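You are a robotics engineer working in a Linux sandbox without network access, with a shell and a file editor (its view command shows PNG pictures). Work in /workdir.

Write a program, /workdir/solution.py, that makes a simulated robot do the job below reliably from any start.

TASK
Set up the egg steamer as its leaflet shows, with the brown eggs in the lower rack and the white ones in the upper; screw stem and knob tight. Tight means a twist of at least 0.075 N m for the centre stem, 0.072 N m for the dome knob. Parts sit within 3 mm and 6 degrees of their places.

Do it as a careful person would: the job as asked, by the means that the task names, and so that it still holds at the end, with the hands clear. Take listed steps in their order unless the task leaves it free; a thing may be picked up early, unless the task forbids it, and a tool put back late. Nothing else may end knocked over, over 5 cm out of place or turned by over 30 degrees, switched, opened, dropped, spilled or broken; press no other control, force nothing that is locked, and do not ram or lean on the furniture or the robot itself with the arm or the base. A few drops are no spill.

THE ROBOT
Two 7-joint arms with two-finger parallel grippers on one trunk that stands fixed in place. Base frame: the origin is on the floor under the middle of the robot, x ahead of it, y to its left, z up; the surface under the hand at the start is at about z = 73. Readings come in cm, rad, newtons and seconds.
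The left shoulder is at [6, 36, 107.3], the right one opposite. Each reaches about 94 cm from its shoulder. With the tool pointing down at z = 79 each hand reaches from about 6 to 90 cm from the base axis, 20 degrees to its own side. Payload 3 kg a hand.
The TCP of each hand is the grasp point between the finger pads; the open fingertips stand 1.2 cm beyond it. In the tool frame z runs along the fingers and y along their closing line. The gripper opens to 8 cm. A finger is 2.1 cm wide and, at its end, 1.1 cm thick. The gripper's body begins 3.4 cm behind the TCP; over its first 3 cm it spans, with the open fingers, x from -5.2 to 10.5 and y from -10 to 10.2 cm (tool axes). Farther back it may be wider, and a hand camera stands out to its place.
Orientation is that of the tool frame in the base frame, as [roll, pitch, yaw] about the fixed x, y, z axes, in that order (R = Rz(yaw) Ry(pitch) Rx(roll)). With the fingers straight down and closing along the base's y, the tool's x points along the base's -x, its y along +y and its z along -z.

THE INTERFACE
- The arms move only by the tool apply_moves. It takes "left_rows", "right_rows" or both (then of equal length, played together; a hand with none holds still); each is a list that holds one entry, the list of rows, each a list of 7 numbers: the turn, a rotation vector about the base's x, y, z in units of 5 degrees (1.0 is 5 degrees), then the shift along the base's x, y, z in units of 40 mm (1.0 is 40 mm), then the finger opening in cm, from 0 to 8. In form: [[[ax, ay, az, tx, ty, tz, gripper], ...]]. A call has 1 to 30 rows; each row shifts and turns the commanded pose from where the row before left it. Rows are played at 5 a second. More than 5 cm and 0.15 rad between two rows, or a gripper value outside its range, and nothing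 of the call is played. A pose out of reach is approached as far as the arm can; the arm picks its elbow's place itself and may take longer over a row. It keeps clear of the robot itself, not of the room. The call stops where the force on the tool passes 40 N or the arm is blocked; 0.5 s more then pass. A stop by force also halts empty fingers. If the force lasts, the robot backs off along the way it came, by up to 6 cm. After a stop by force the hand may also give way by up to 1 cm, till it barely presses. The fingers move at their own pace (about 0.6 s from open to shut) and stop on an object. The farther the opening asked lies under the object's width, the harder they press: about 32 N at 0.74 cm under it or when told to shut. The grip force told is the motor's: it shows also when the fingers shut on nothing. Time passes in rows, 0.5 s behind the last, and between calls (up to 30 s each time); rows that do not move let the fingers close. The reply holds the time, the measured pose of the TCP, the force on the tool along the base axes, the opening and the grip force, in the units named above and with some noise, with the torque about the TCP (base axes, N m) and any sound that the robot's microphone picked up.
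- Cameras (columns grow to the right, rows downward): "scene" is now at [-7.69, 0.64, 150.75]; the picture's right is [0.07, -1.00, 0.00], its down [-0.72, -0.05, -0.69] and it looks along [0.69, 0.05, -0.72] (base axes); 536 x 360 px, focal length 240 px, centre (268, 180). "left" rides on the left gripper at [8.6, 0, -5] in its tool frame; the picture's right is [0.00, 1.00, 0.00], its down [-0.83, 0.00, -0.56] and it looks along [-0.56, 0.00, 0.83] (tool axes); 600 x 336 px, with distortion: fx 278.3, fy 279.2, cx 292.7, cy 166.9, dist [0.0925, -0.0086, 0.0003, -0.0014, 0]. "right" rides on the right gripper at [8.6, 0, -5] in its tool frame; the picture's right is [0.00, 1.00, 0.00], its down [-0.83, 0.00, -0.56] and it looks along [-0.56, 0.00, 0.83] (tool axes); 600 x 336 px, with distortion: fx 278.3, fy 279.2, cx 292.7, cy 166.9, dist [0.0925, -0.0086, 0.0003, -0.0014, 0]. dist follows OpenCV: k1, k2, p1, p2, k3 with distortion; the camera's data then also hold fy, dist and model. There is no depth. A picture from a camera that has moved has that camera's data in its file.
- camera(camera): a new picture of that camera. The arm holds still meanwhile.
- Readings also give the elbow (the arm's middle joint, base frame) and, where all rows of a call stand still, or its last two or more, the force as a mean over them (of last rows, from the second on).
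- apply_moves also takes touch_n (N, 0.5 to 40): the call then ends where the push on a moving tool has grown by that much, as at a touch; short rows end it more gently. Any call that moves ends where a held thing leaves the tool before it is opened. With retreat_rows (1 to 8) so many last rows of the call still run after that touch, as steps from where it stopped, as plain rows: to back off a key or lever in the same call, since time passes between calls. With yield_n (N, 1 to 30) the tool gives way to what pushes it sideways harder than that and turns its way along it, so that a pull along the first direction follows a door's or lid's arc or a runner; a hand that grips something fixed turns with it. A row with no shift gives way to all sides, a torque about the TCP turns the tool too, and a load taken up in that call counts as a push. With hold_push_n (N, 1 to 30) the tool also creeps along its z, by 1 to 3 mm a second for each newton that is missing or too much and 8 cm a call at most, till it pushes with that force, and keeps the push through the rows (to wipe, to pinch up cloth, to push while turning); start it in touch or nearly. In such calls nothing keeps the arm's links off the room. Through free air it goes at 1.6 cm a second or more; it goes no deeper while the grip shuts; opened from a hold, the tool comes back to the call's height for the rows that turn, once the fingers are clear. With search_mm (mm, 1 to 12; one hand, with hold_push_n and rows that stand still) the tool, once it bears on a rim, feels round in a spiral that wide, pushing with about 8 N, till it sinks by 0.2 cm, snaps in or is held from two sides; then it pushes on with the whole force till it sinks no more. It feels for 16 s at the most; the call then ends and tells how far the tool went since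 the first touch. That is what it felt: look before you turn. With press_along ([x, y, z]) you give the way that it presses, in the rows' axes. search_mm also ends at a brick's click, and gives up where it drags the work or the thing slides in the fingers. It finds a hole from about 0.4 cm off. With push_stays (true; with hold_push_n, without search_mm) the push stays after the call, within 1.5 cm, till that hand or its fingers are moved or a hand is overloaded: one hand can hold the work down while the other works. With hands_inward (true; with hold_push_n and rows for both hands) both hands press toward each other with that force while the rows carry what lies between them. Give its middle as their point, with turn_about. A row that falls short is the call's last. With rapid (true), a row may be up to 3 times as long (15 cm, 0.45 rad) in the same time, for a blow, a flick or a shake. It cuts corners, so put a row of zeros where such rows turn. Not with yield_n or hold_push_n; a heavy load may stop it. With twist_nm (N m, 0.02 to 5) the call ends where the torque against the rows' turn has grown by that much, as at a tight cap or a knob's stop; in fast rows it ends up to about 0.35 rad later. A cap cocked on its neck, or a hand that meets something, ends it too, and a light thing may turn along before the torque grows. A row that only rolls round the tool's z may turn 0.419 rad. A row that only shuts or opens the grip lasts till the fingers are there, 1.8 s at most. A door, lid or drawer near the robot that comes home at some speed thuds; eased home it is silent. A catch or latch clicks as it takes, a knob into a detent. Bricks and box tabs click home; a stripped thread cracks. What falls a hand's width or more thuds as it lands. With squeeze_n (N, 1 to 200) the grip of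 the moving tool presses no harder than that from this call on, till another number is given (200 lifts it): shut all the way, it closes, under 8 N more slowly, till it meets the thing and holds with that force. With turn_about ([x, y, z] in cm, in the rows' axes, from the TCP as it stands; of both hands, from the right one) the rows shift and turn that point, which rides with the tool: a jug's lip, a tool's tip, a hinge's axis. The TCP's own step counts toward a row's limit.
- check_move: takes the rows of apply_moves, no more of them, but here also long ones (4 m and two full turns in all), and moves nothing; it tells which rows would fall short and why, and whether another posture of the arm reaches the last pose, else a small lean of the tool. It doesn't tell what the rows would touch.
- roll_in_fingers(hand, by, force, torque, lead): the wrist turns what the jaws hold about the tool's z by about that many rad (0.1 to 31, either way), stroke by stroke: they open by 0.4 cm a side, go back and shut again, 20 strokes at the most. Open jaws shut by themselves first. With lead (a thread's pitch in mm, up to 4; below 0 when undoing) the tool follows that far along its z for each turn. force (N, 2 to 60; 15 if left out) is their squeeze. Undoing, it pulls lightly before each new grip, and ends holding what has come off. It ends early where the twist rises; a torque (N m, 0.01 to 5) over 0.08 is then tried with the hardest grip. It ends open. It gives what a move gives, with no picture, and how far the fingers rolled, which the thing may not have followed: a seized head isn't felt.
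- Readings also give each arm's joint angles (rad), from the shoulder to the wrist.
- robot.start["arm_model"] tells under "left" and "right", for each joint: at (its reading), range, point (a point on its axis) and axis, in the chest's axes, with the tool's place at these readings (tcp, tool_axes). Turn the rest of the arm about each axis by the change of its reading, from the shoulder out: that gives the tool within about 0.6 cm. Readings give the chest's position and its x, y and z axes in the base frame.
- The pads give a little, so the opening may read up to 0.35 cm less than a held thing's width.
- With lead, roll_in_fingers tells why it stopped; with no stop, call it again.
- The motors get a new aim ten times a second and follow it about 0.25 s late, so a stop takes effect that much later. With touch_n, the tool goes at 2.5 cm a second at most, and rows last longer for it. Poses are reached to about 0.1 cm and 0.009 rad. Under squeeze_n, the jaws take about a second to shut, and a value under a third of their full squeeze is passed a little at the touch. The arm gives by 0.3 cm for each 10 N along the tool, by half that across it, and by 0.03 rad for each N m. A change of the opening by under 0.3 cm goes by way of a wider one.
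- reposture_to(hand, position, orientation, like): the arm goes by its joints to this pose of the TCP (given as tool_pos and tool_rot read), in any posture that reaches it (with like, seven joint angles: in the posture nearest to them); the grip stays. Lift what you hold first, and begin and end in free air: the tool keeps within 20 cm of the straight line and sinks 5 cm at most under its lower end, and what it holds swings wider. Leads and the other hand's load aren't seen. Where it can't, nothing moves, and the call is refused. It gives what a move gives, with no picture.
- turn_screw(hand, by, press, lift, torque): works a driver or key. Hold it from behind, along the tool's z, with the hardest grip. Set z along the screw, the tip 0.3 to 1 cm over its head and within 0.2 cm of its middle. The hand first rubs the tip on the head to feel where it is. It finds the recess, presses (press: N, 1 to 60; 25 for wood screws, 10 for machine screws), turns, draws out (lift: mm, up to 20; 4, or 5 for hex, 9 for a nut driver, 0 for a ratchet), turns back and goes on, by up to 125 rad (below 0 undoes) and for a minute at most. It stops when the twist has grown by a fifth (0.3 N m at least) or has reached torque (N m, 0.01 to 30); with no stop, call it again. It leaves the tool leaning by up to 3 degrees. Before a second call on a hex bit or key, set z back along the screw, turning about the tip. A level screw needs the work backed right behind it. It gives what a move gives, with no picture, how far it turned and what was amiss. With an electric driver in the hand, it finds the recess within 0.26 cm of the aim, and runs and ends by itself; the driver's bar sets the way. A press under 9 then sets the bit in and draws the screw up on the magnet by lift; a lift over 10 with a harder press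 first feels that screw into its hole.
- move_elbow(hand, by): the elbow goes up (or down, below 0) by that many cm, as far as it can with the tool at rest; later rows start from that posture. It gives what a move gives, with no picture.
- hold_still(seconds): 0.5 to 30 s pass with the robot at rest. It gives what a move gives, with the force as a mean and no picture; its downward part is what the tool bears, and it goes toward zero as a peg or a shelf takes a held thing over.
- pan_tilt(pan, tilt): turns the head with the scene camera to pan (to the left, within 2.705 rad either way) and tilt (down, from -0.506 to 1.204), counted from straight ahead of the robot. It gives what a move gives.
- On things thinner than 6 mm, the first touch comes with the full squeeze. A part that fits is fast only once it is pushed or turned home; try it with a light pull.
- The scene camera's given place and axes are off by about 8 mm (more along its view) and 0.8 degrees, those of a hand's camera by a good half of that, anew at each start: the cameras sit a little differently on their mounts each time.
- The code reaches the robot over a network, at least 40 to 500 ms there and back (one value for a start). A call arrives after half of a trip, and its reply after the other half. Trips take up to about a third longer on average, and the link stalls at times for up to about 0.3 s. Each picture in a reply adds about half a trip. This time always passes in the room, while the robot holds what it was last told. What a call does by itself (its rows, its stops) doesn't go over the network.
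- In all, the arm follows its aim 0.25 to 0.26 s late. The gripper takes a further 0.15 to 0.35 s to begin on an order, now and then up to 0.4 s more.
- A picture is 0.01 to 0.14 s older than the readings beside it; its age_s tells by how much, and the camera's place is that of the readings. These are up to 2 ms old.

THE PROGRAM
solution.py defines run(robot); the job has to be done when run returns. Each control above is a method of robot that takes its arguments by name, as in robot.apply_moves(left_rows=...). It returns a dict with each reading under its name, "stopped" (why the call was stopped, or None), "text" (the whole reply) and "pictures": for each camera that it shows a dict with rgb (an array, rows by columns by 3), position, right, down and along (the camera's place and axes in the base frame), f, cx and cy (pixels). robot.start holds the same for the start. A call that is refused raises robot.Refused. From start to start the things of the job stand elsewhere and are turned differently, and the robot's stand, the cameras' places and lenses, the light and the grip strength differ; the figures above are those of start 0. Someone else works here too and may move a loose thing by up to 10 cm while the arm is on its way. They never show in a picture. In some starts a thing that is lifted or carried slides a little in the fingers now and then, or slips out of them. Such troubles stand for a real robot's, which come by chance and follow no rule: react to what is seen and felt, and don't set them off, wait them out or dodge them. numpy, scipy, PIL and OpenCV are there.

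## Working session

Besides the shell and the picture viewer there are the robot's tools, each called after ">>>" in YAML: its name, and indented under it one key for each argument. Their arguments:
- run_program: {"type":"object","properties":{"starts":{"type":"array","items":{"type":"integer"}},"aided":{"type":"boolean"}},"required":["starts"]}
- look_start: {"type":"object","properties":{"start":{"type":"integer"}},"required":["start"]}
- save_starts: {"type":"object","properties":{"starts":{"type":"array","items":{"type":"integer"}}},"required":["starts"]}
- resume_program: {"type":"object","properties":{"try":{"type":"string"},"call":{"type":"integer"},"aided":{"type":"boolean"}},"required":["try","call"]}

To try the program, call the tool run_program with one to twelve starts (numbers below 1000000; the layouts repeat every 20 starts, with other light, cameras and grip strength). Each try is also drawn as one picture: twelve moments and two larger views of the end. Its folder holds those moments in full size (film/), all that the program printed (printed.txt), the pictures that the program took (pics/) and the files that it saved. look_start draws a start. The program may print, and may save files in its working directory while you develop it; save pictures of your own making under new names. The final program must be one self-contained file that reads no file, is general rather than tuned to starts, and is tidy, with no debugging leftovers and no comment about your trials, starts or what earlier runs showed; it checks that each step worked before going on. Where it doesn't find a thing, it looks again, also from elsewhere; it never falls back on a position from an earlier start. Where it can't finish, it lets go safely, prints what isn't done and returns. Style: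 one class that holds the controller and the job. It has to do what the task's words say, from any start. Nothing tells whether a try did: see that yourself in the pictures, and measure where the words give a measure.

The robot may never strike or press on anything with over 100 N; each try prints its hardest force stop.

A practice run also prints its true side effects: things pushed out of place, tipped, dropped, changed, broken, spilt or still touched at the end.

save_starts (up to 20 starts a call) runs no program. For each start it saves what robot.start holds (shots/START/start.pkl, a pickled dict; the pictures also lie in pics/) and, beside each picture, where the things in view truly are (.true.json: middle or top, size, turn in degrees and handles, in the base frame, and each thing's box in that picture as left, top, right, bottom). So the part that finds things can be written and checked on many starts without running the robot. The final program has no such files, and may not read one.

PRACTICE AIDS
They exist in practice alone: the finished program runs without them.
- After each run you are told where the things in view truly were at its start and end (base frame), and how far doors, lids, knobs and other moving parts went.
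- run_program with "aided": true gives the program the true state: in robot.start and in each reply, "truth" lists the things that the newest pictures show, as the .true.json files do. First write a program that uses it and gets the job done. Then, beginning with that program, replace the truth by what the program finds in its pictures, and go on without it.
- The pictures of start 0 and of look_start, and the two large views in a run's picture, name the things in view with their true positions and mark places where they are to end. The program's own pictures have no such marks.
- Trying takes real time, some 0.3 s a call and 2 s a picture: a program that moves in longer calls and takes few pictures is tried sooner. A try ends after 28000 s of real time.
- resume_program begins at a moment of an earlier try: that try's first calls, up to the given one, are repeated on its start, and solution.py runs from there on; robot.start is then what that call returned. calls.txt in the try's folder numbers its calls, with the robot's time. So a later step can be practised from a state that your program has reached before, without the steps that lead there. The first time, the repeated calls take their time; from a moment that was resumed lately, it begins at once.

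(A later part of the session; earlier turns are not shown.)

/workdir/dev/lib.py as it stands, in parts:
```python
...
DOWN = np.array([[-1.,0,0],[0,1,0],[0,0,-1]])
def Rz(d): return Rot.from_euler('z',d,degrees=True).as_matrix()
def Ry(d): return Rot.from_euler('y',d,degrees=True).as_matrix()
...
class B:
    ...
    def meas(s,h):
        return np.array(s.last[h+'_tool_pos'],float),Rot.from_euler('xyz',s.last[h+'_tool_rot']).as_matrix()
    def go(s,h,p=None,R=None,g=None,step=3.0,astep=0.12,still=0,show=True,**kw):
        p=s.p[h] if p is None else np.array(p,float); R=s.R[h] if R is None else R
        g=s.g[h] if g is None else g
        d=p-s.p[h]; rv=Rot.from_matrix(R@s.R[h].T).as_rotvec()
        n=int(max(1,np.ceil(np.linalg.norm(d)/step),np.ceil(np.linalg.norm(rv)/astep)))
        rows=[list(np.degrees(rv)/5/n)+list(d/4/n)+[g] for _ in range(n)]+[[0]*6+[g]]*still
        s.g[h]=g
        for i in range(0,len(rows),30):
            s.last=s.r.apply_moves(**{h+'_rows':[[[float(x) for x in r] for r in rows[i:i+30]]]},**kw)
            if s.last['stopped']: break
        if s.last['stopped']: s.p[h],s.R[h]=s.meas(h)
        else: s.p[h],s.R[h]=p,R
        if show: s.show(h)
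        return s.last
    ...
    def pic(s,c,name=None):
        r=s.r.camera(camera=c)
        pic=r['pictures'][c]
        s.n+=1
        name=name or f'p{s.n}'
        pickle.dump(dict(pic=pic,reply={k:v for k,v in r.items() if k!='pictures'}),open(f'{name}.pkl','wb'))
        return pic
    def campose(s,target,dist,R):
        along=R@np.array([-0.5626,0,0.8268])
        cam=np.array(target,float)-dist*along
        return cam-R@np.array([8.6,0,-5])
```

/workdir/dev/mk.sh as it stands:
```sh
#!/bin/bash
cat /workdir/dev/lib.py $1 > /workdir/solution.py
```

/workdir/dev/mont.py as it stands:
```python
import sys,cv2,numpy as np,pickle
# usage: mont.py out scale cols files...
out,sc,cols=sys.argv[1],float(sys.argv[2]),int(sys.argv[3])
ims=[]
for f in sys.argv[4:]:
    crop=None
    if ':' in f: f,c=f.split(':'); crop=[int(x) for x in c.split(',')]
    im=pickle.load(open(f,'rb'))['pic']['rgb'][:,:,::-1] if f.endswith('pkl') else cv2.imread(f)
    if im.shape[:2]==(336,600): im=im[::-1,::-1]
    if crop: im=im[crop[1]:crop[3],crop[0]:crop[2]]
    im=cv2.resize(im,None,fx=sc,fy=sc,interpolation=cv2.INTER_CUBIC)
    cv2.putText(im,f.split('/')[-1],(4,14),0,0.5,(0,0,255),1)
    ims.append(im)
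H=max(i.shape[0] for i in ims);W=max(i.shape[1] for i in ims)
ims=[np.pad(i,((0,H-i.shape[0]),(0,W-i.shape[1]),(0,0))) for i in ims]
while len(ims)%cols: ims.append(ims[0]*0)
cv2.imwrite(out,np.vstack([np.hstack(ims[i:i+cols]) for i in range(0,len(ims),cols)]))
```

View /workdir/dev/v.png

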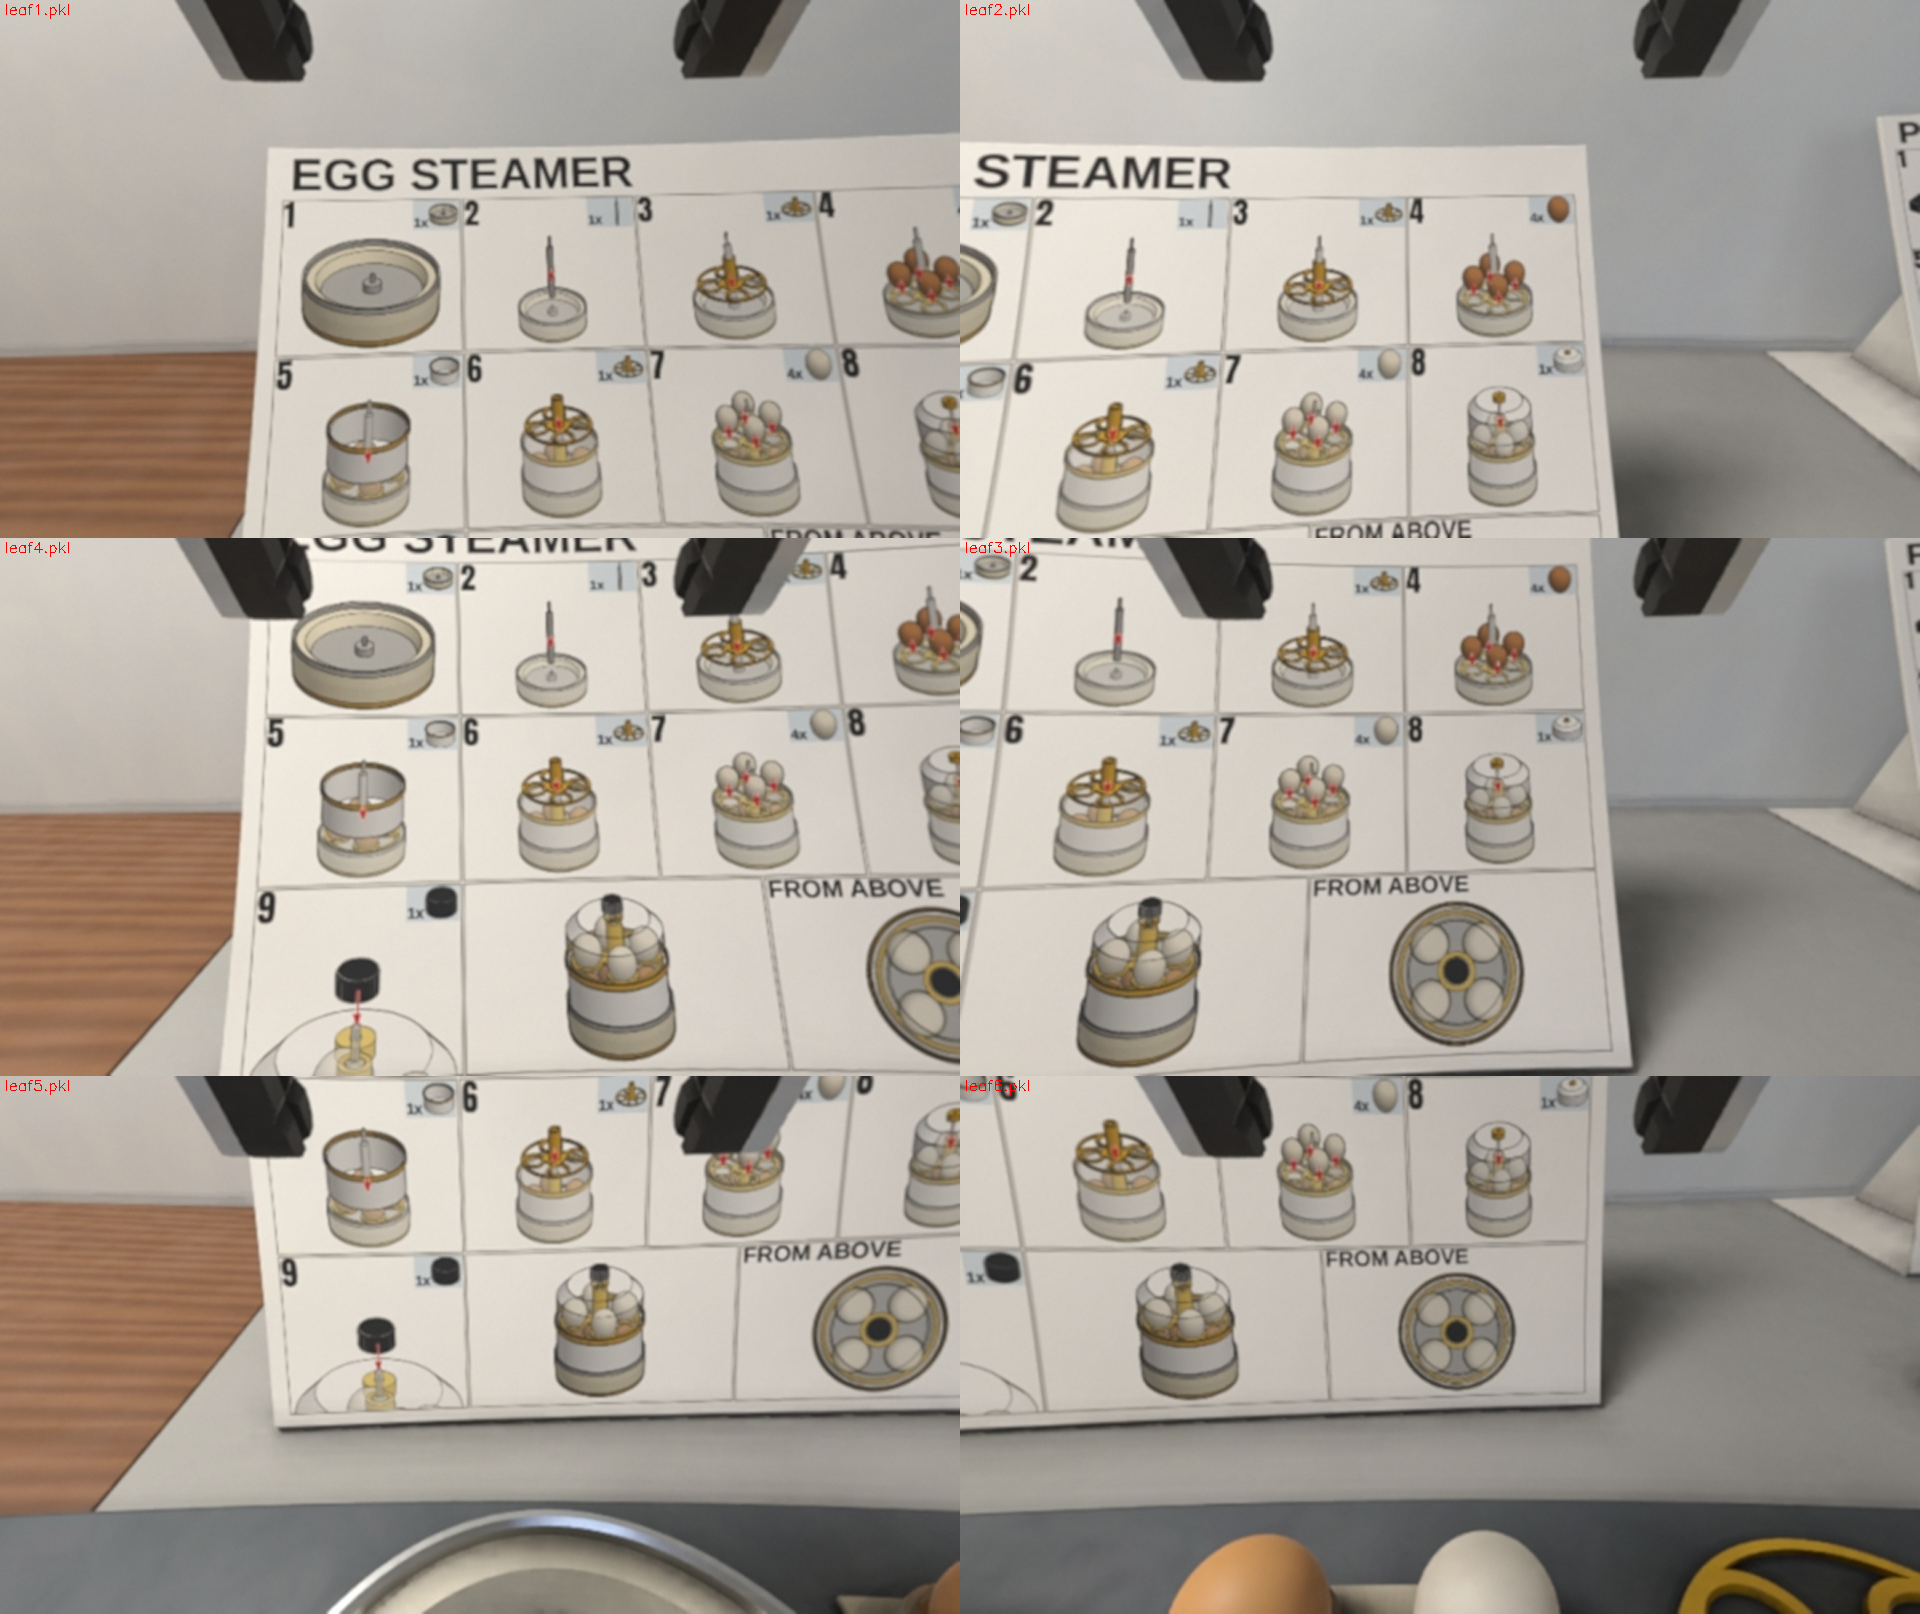

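View /workdir/dev/v2.png

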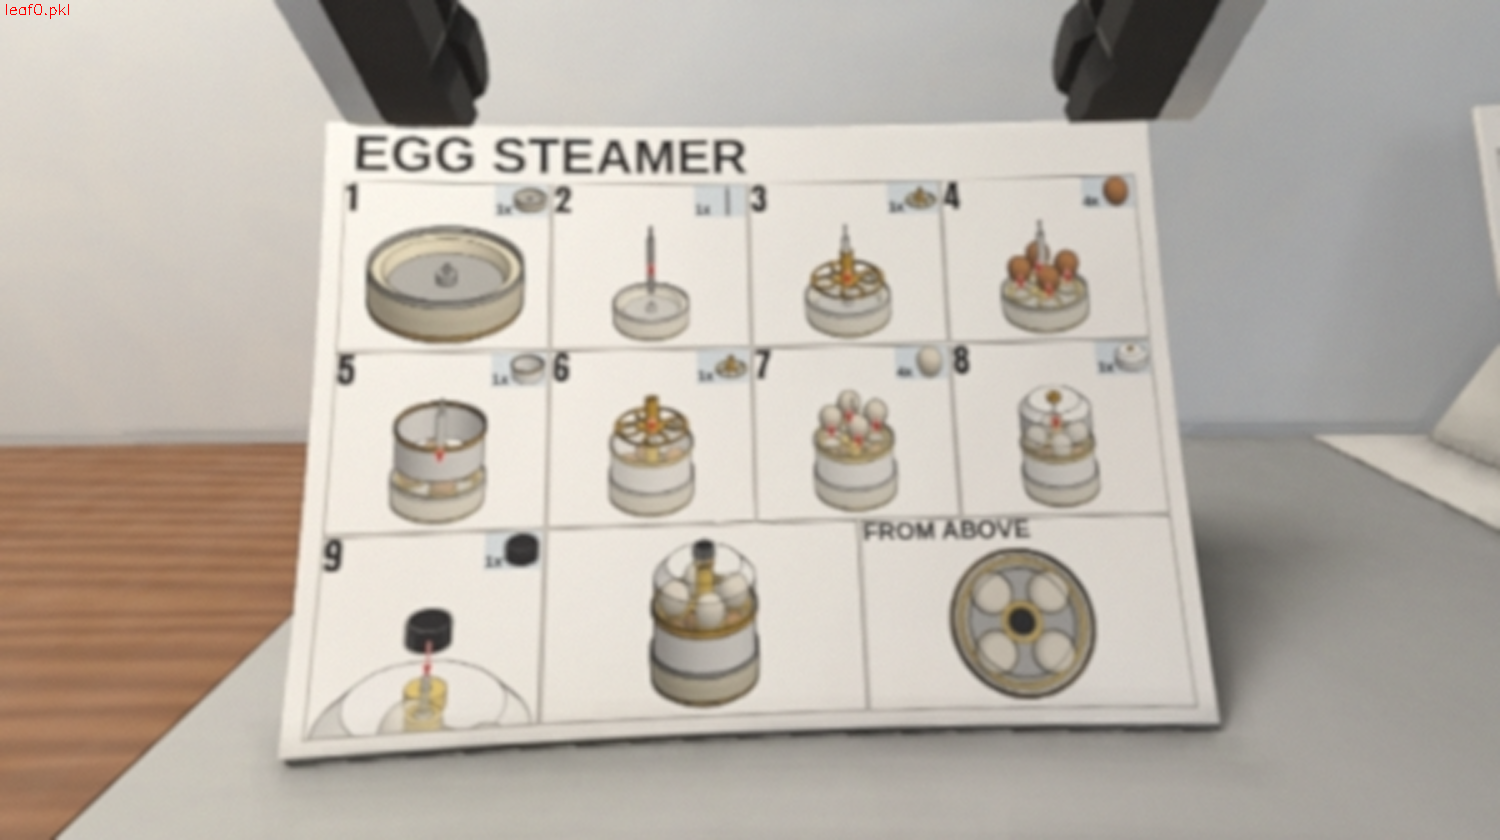

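View /workdir/runs/003_start0/film.png

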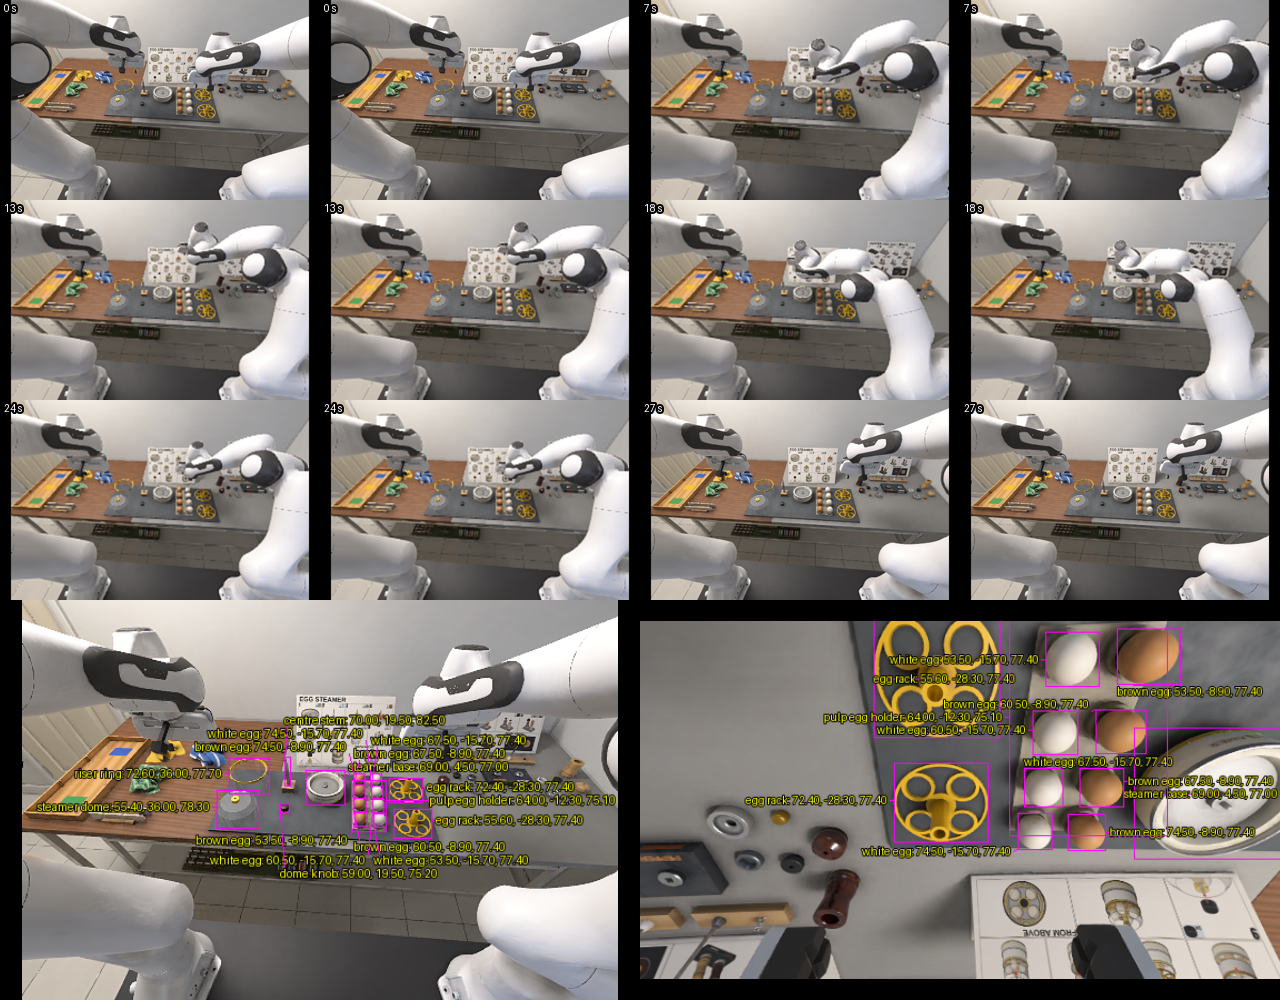

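```bash
cd /workdir; ls runs/003_start0/film; python3 -c "
import pickle
d=pickle.load(open('runs/003_start0/leaf5.pkl','rb'))
print(d['reply'])"; cat runs/003_start0/pics/017_right.json
```

```text
00_0s.png
01_0s.png
02_7s.png
03_7s.png
04_13s.png
05_13s.png
06_18s.png
07_18s.png
08_24s.png
09_24s.png
10_27s.png
11_27s.png
{'stopped': None, 'text': 'taken', 'taken': '', 'truth': [{'name': 'steamer base', 'centre': [69.0, 4.5, 77.0], 'size': [15.2, 15.2, 5.7], 'yaw': -90.0, 'tilt': 0, 'foot_top_z': [74.2, 79.9]}, {'name': 'egg rack', 'centre': [72.4, -28.3, 77.4], 'size': [13.2, 13.2, 6.4], 'yaw': -90.0, 'tilt': 0, 'foot_top_z': [74.2, 80.6]}, {'name': 'brown egg', 'centre': [53.5, -8.9, 77.4], 'size': [4.2, 4.2, 5.6], 'yaw': -90.0, 'tilt': 0, 'foot_top_z': [74.6, 80.2]}, {'name': 'brown egg', 'centre': [60.5, -8.9, 77.4], 'size': [4.2, 4.2, 5.6], 'yaw': -90.0, 'tilt': 0, 'foot_top_z': [74.6, 80.2]}, {'name': 'brown egg', 'centre': [67.5, -8.9, 77.4], 'size': [4.2, 4.2, 5.6], 'yaw': -90.0, 'tilt': 0, 'foot_top_z': [74.6, 80.2]}, {'name': 'brown egg', 'centre': [74.5, -8.9, 77.4], 'size': [4.2, 4.2, 5.6], 'yaw': -90.0, 'tilt': 0, 'foot_top_z': [74.6, 80.2]}, {'name': 'egg rack', 'centre': [55.6, -28.3, 77.4], 'size': [13.2, 13.2, 6.4], 'yaw': -90.0, 'tilt': 0, 'foot_top_z': [74.2, 80.6]}, {'name': 'white egg', 'centre': [53.5, -15.7, 77.4], 'size': [4.2, 4.2, 5.6], 'yaw': -90.0, 'tilt': 0, 'foot_top_z': [74.6, 80.2]}, {'name': 'white egg', 'centre': [60.5, -15.7, 77.4], 'size': [4.2, 4.2, 5.6], 'yaw': -90.0, 'tilt': 0, 'foot_top_z': [74.6, 80.2]}, {'name': 'white egg', 'centre': [67.5, -15.7, 77.4], 'size': [4.2, 4.2, 5.6], 'yaw': -90.0, 'tilt': 0, 'foot_top_z': [74.6, 80.2]}, {'name': 'white egg', 'centre': [74.5, -15.7, 77.4], 'size': [4.2, 4.2, 5.6], 'yaw': -90.0, 'tilt':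 0, 'foot_top_z': [74.6, 80.2]}, {'name': 'riser ring', 'centre': [72.6, 36.0, 77.7], 'size': [15.0, 15.0, 7.1], 'yaw': -90.0, 'tilt': 0, 'foot_top_z': [74.2, 81.3]}, {'name': 'steamer dome', 'centre': [55.4, 36.0, 78.3], 'size': [14.3, 14.3, 8.3], 'yaw': -90.0, 'tilt': 0, 'foot_top_z': [74.2, 82.5]}, {'name': 'centre stem', 'centre': [70.0, 19.5, 82.5], 'size': [1.4, 1.4, 16.1], 'yaw': -90.0, 'tilt': 0, 'foot_top_z': [74.5, 90.6]}, {'name': 'dome knob', 'centre': [59.0, 19.5, 75.2], 'size': [3.2, 3.0, 2.0], 'yaw': -90.0, 'tilt': 0, 'foot_top_z': [74.2, 76.2]}, {'name': 'egg steamer leaflet', 'centre': [96.6, -2.2, 86.3], 'size': [42.0, 19.3, 26.5], 'yaw': -88.0, 'tilt': 0, 'foot_top_z': [73.0, 99.5]}]}
{"position": [68.77, 6.08, 92.91], "right": [-0.0007, 1.0, 0.0022], "down": [0.5869, -0.0013, 0.8097], "along": [0.8097, 0.0019, -0.5869], "f": 278.3, "cx": 292.7, "cy": 166.9, "fy": 279.2, "dist": [0.0925, -0.0086, 0.0003, -0.0014, 0], "model": "radial", "age_s": 0.1}
```

```bash
cd /workdir; python3 - <<'E'
s=open('dev/lib.py').read()
s=s.replace("""        if s.last['stopped']: s.p[h],s.R[h]=s.meas(h)
""","""        if s.last['stopped'] or (not kw and np.linalg.norm(s.meas(h)[0]-p)>0.8): s.p[h],s.R[h]=s.meas(h); print('   !!',s.last['text'][:0], [l for l in s.last['text'].split('\\n') if not l.startswith(('left_','right_','chest','head','clock'))])
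""")
s=s.replace("reply={k:v for k,v in r.items() if k!='pictures'})","reply={k:v for k,v in r.items() if k!='pictures'},last={k:v for k,v in s.last.items() if k!='pictures'})")
open('dev/lib.py','w').write(s)
E
cat > dev/e2.py <<'E'
def view(b,h,name,T,d,yaw,tilt):
    R=Rz(yaw)@Ry(-tilt)@DOWN
    p=b.campose(T,d,R)
    b.go(h,p,R,still=2)
    b.pic(h,name)
def run(robot):
    b=B(robot)
    b.go('right',[55,-28,100])
    h='left'
    b.go(h,[55,20,100])
    view(b,h,'knob_top',[59,19.5,75],14,0,-34)
    view(b,h,'knob_obl',[59,19.5,75],15,0,0)
    view(b,h,'knob_side',[59,19.5,76],18,0,25)
    b.go(h,[55,20,97])
    view(b,h,'stem_side',[70,19.5,84],22,0,45)
    view(b,h,'stem_tip',[70,19.5,89],13,0,40)
    b.go(h,[62,20,100])
    b.go(h,[66,4.5,98],DOWN)
    view(b,h,'base_top',[69,4.5,78],17,0,-34)
    view(b,h,'base_obl',[69,4.5,78],16,0,0)
    view(b,h,'base_obl2',[69,4.5,78],17,0,22)
    view(b,h,'base_side',[69,4.5,79],24,0,38)
    b.go(h,[60,4.5,100],DOWN)
    b.go(h,[60,36,100],DOWN)
    view(b,h,'ring_top',[72.6,36,80],19,0,-34)
    view(b,h,'ring_obl',[72.6,36,80],18,0,10)
    view(b,h,'dome_top',[55.4,36,81],17,0,-34)
    view(b,h,'dome_obl',[55.4,36,81],16,0,10)
    view(b,h,'dome_side',[55.4,36,81],20,0,40)
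    b.go(h,[50,36,100],DOWN)
    h='right'
    view(b,h,'rack_top',[55.6,-28.3,76],20,0,-34)
    view(b,h,'rack_obl',[55.6,-28.3,76],17,0,10)
    view(b,h,'rack_side',[55.6,-28.3,78],20,0,36)
    b.go(h,[48,-20,92])
    view(b,h,'egg_side',[53.5,-12.3,78],18,0,36)
    b.go(h,[48,-20,92])
    view(b,h,'egg_top',[57,-12.3,77],17,0,-34)
    b.go(h,[55,-20,100],DOWN)
    # look at the left gripper
    b.go('left',[60,14,92],Rz(0)@DOWN)
    R=Rz(90)@Ry(-55)@DOWN
    b.go(h,b.campose([58,14,98],36,R),R,still=2); b.pic(h,'grip_a')
    b.go('left',[60,14,92],Rz(-90)@DOWN,still=2); b.pic(h,'grip_b')
    b.go('left',[60,14,92],Rz(-90)@Ry(-45)@DOWN,g=3,still=2); b.pic(h,'grip_c')
    b.pic('scene','grip_s')
E
dev/mk.sh dev/e2.py; python3 - <<'E'
exec(open('/workdir/dev/lib.py').read())
class Rb: start=pickle.load(open('/workdir/shots/0/start.pkl','rb'))
exec(open('/workdir/dev/e2.py').read())
def go(s,h,p=None,R=None,**k):
    R=s.R[h] if R is None else R; s.R[h]=R
    p=np.array(p); print(h,p.round(1),'low',[round((p+R@np.array(c))[2],1) for c in ([0,0,1.2],[-5.2,0,-3.4],[10.5,0,-3.4])])
B.go=go; B.pic=lambda s,c,n:print('   ',n)
run(Rb)
E
```

```text
right [ 55 -28 100] low [np.float64(98.8), np.float64(103.4), np.float64(103.4)]
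left [ 55  20 100] low [np.float64(98.8), np.float64(103.4), np.float64(103.4)]
left [63.3 19.5 80. ] low [np.float64(79.1), np.float64(80.0), np.float64(88.7)]
    knob_top
left [59.2 19.5 82.4] low [np.float64(81.2), np.float64(85.8), np.float64(85.8)]
    knob_obl
left [53.4 19.5 84.3] low [np.float64(83.2), np.float64(89.6), np.float64(83.0)]
    knob_side
left [55 20 97] low [np.float64(95.9), np.float64(102.3), np.float64(95.6)]
left [58.  19.5 90.7] low [np.float64(89.8), np.float64(96.7), np.float64(85.6)]
    stem_side
left [67.3 19.5 94.2] low [np.float64(93.3), np.float64(100.2), np.float64(90.1)]
    stem_tip
left [ 62  20 100] low [np.float64(99.1), np.float64(105.9), np.float64(95.9)]
left [66.   4.5 98. ] low [np.float64(96.8), np.float64(101.4), np.float64(101.4)]
left [73.3  4.5 86. ] low [np.float64(85.1), np.float64(86.0), np.float64(94.7)]
    base_top
left [68.6  4.5 86.2] low [np.float64(85.0), np.float64(89.6), np.float64(89.6)]
    base_obl
left [64.7  4.5 86. ] low [np.float64(84.9), np.float64(91.1), np.float64(85.3)]
    base_obl2
left [56.   4.5 87.7] low [np.float64(86.7), np.float64(93.6), np.float64(83.9)]
    base_side
left [ 60.    4.5 100. ] low [np.float64(98.8), np.float64(103.4), np.float64(103.4)]
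left [ 60  36 100] low [np.float64(98.8), np.float64(103.4), np.float64(103.4)]
left [76.9 36.  90. ] low [np.float64(89.1), np.float64(90.0), np.float64(98.7)]
    ring_top
left [69.4 36.  89.5] low [np.float64(88.3), np.float64(93.7), np.float64(91.0)]
    ring_obl
left [59.7 36.  89. ] low [np.float64(88.1), np.float64(89.0), np.float64(97.7)]
    dome_top
left [53.6 36.  89. ] low [np.float64(87.9), np.float64(93.3), np.float64(90.6)]
    dome_obl
left [46.  36.  88.1] low [np.float64(87.2), np.float64(94.1), np.float64(84.0)]
    dome_side
left [ 50  36 100] low [np.float64(98.8), np.float64(103.4), np.float64(103.4)]
right [ 59.9 -28.3  87. ] low [np.float64(86.1), np.float64(87.0), np.float64(95.7)]
    rack_top
right [ 53.1 -28.3  84.8] low [np.float64(83.6), np.float64(89.0), np.float64(86.3)]
    rack_obl
right [ 46.7 -28.3  85.8] low [np.float64(84.8), np.float64(91.6), np.float64(82.4)]
    rack_side
right [ 48 -20  92] low [np.float64(91.0), np.float64(97.8), np.float64(88.6)]
right [ 46.5 -12.3  85.1] low [np.float64(84.1), np.float64(90.9), np.float64(81.7)]
    egg_side
right [ 48 -20  92] low [np.float64(91.0), np.float64(97.8), np.float64(88.6)]
right [ 61.3 -12.3  85. ] low [np.float64(84.1), np.float64(85.0), np.float64(93.7)]
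    egg_top
right [ 55 -20 100] low [np.float64(98.8), np.float64(103.4), np.float64(103.4)]
left [60 14 92] low [np.float64(90.8), np.float64(95.4), np.float64(95.4)]
right [ 58.  -13.  102.7] low [np.float64(102.0), np.float64(108.9), np.float64(96.0)]
    grip_a
left [60 14 92] low [np.float64(90.8), np.float64(95.4), np.float64(95.4)]
    grip_b
left [60 14 92] low [np.float64(91.2), np.float64(98.1), np.float64(87.0)]
    grip_c
    grip_s
```

```bash
cd /workdir; sed -i "s/\[59,19.5,75\],14,0,-34/[59,19.5,75],16,0,-8/; s/\[60,14,92\]/[55,14,94]/g; s/\[58,14,98\],36/[53,14,100],36/" dev/e2.py; dev/mk.sh dev/e2.py
```

```text
(no output)
```

>>> run_program:
  starts: [0]
  aided: true

```text
start 0: the program ran to its end; ended at 91 s after 57 calls; force stops 0; side effects: none; picture: runs/004_start0/film.png
truly, at the start (base frame, cm): steamer base middle [69.0, 4.5, 77.0], turned -90.0 degrees; egg rack middle [72.4, -28.3, 77.4], turned -90.0 degrees; brown egg middle [53.5, -8.9, 77.4], turned -90.0 degrees; brown egg middle [60.5, -8.9, 77.4], turned -90.0 degrees; brown egg middle [67.5, -8.9, 77.4], turned -90.0 degrees; brown egg middle [74.5, -8.9, 77.4], turned -90.0 degrees; egg rack middle [55.6, -28.3, 77.4], turned -90.0 degrees; white egg middle [53.5, -15.7, 77.4], turned -90.0 degrees; white egg middle [60.5, -15.7, 77.4], turned -90.0 degrees; white egg middle [67.5, -15.7, 77.4], turned -90.0 degrees; white egg middle [74.5, -15.7, 77.4], turned -90.0 degrees; riser ring middle [72.6, 36.0, 77.7], turned -90.0 degrees; steamer dome middle [55.4, 36.0, 78.3], turned -90.0 degrees; centre stem middle [70.0, 19.5, 82.5], turned -90.0 degrees; dome knob middle [59.0, 19.5, 75.2], turned -90.0 degrees; pulp egg holder middle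 [64.0, -12.3, 75.1], turned -90.0 degrees
truly, at the end (base frame, cm): steamer base middle [69.0, 4.5, 77.0], turned -90.0 degrees; egg rack middle [72.4, -28.3, 77.4], turned -90.0 degrees; brown egg middle [53.5, -8.9, 77.4], turned -90.0 degrees; brown egg middle [60.5, -8.9, 77.4], turned -90.0 degrees; brown egg middle [67.5, -8.9, 77.4], turned -90.0 degrees; brown egg middle [74.5, -8.9, 77.4], turned -90.0 degrees; egg rack middle [55.6, -28.3, 77.4], turned -90.0 degrees; white egg middle [53.5, -15.7, 77.4], turned -90.0 degrees; white egg middle [60.5, -15.7, 77.4], turned -90.0 degrees; white egg middle [67.5, -15.7, 77.4], turned -90.0 degrees; white egg middle [74.5, -15.7, 77.4], turned -90.0 degrees; riser ring middle [72.6, 36.0, 77.7], turned -90.0 degrees; steamer dome middle [55.4, 36.0, 78.3], turned -90.0 degrees; centre stem middle [70.0, 19.5, 82.5], turned -90.0 degrees; dome knob middle [59.0, 19.5, 75.2], turned -90.0 degrees; slate grey board middle [64.0, 4.5, 73.6], turned -90.0 degrees
36.22, 89.21] cmd [53.58 36.   89.03] r [3.136, 0.175, 3.14] F [0.3, -0.2, 0.0] M [0.04, 0.04, -0.03] w 8.01 gf 0.1 j7 0.904 stop None pics []
 left t 50.5 p [45.92, 36.07, 88.19] cmd [45.95 36.   88.13] r [3.136, 0.696, 3.136] F [0.0, -0.6, 0.8] M [0.02, 0.02, -0.03] w 8.01 gf 0.1 j7 1.15 stop None pics []
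 left t 54.2 p [49.9, 36.2, 100.1] cmd [ 50.  36. 100.] r [3.14, -0.003, 3.136] F [0.7, -1.0, -0.3] M [0.0, 0.03, -0.01] w 8.01 gf 0.0 j7 0.49 stop None pics []
 right t 56.4 p [59.89, -28.31, 86.85] cmd [ 59.85 -28.3   87.05] r [-3.138, -0.595, 3.138] F [0.4, -0.2, -0.3] M [0.02, 0.04, -0.01] w 7.98 gf 0.1 j7 0.093 stop None pics []
 right t 59.4 p [53.12, -28.33, 84.87] cmd [ 53.08 -28.3   84.75] r [3.141, 0.177, -3.138] F [0.0, 0.2, -0.1] M [-0.01, 0.0, 0.03] w 7.98 gf 0.1 j7 0.241 stop None pics []
 right t 63.9 p [46.79, -28.25, 85.78] cmd [ 46.67 -28.3   85.77] r [-3.14, 0.632, -3.14] F [-0.7, 0.1, -0.3] M [0.02, -0.01, 0.03] w 7.98 gf 0.0 j7 -1.375 stop None pics []
 right t 65.9 p [47.99, -19.99, 92.07] cmd [ 48. -20.  92.] r [-3.14, 0.628, -3.14] F [-0.5, 0.1, -0.6] M [0.03, -0.03, 0.0] w 7.98 gf 0.0 j7 -1.08 stop None pics []
 right t 67.9 p [46.28, -12.23, 85.14] cmd [ 46.46 -12.3   85.1 ] r [-3.14, 0.63, -3.14] F [0.1, 0.8, 0.0] M [0.02, -0.01, 0.03] w 7.98 gf 0.1 j7 -0.941 stop None pics []
 right t 69.9 p [47.96, -19.81, 92.09] cmd [ 48. -20.  92.] r [-3.142, 0.628, -3.138] F [-0.8, -0.2, 0.1] M [-0.02, -0.01, -0.06] w 7.98 gf 0.1 j7 -1.089 stop None pics []
 right t 73.4 p [61.36, -12.28, 85.22] cmd [ 61.26 -12.3   85.05] r [-3.141, -0.593, 3.142] F [0.3, 0.2, 1.5] M [0.0, 0.06, -0.01] w 7.98 gf 0.0 j7 -0.045 stop None pics []
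 right t 75.7 p [55.05, -19.95, 100.13] cmd [ 55. -20. 100.] r [3.138, 0.002, 3.138] F [0.4, 0.8, -0.3] M [-0.02, 0.02, 0.01] w 7.98 gf 0.0 j7 -0.115 stop None pics []
 left t 78.1 p [55.01, 14.13, 94.1] cmd [55. 14. 94.] r [3.137, -0.002, -3.142] F [-0.3, -0.3, 1.0] M [0.0, 0.0, 0.04] w 8.01 gf 0.2 j7 0.789 stop None pics []
 right t 82.3 p [53.05, -12.94, 104.67] cmd [ 53.   -12.97 104.66] r [3.136, 0.96, -1.576] F [-0.1, 0.7, 0.5] M [-0.03, 0.01, 0.06] w 7.98 gf 0.0 j7 -2.138 stop None pics []
 left t 86.7 p [54.84, 14.1, 94.12] cmd [55. 14. 94.] r [3.138, -0.002, 1.569] F [0.3, 0.7, -0.3] M [-0.01, 0.02, 0.01] w 8.01 gf 0.2 j7 -0.567 stop None pics []
 left t 89.6 p [54.82, 14.13, 94.16] cmd [55. 14. 94.] r [3.135, 0.78, 1.562] F [-0.5, -0.3, 0.6] M [-0.01, 0.02, -0.01] w 3.02 gf 0.1 j7 -0.885 stop None pics []
```

```bash
cd /workdir; R=runs/004_start0; grep -n '!!' $R/printed.txt; python3 dev/mont.py dev/v.png 1.6 2 $R/{knob_obl,knob_side,stem_side,stem_tip,base_top,base_obl,base_obl2,base_side}.pkl; python3 dev/mont.py dev/v2.png 1.6 2 $R/{ring_top,ring_obl,dome_top,dome_obl,dome_side,rack_top,rack_obl,rack_side}.pkl;  python3 dev/mont.py dev/v3.png 1.6 2 $R/{egg_side,egg_top,grip_a,grip_b,grip_c,grip_s}.pkl
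```

```text
11:   !!  ['left hand out of reach, approached as far as the arm can: row 3 (row 3: joint 1 at its end (1 is at the shoulder); short by 2.6 cm and 0.122 rad)', "left joints allow a turn about the tool's z of: [4.538, -1.047]"]
18:   !!  ['left hand out of reach, approached as far as the arm can: row 7 (row 7: joint 1 at its end (1 is at the shoulder); short by 2.4 cm and 0.07 rad)', "left joints allow a turn about the tool's z of: [3.84, -1.745]"]
```

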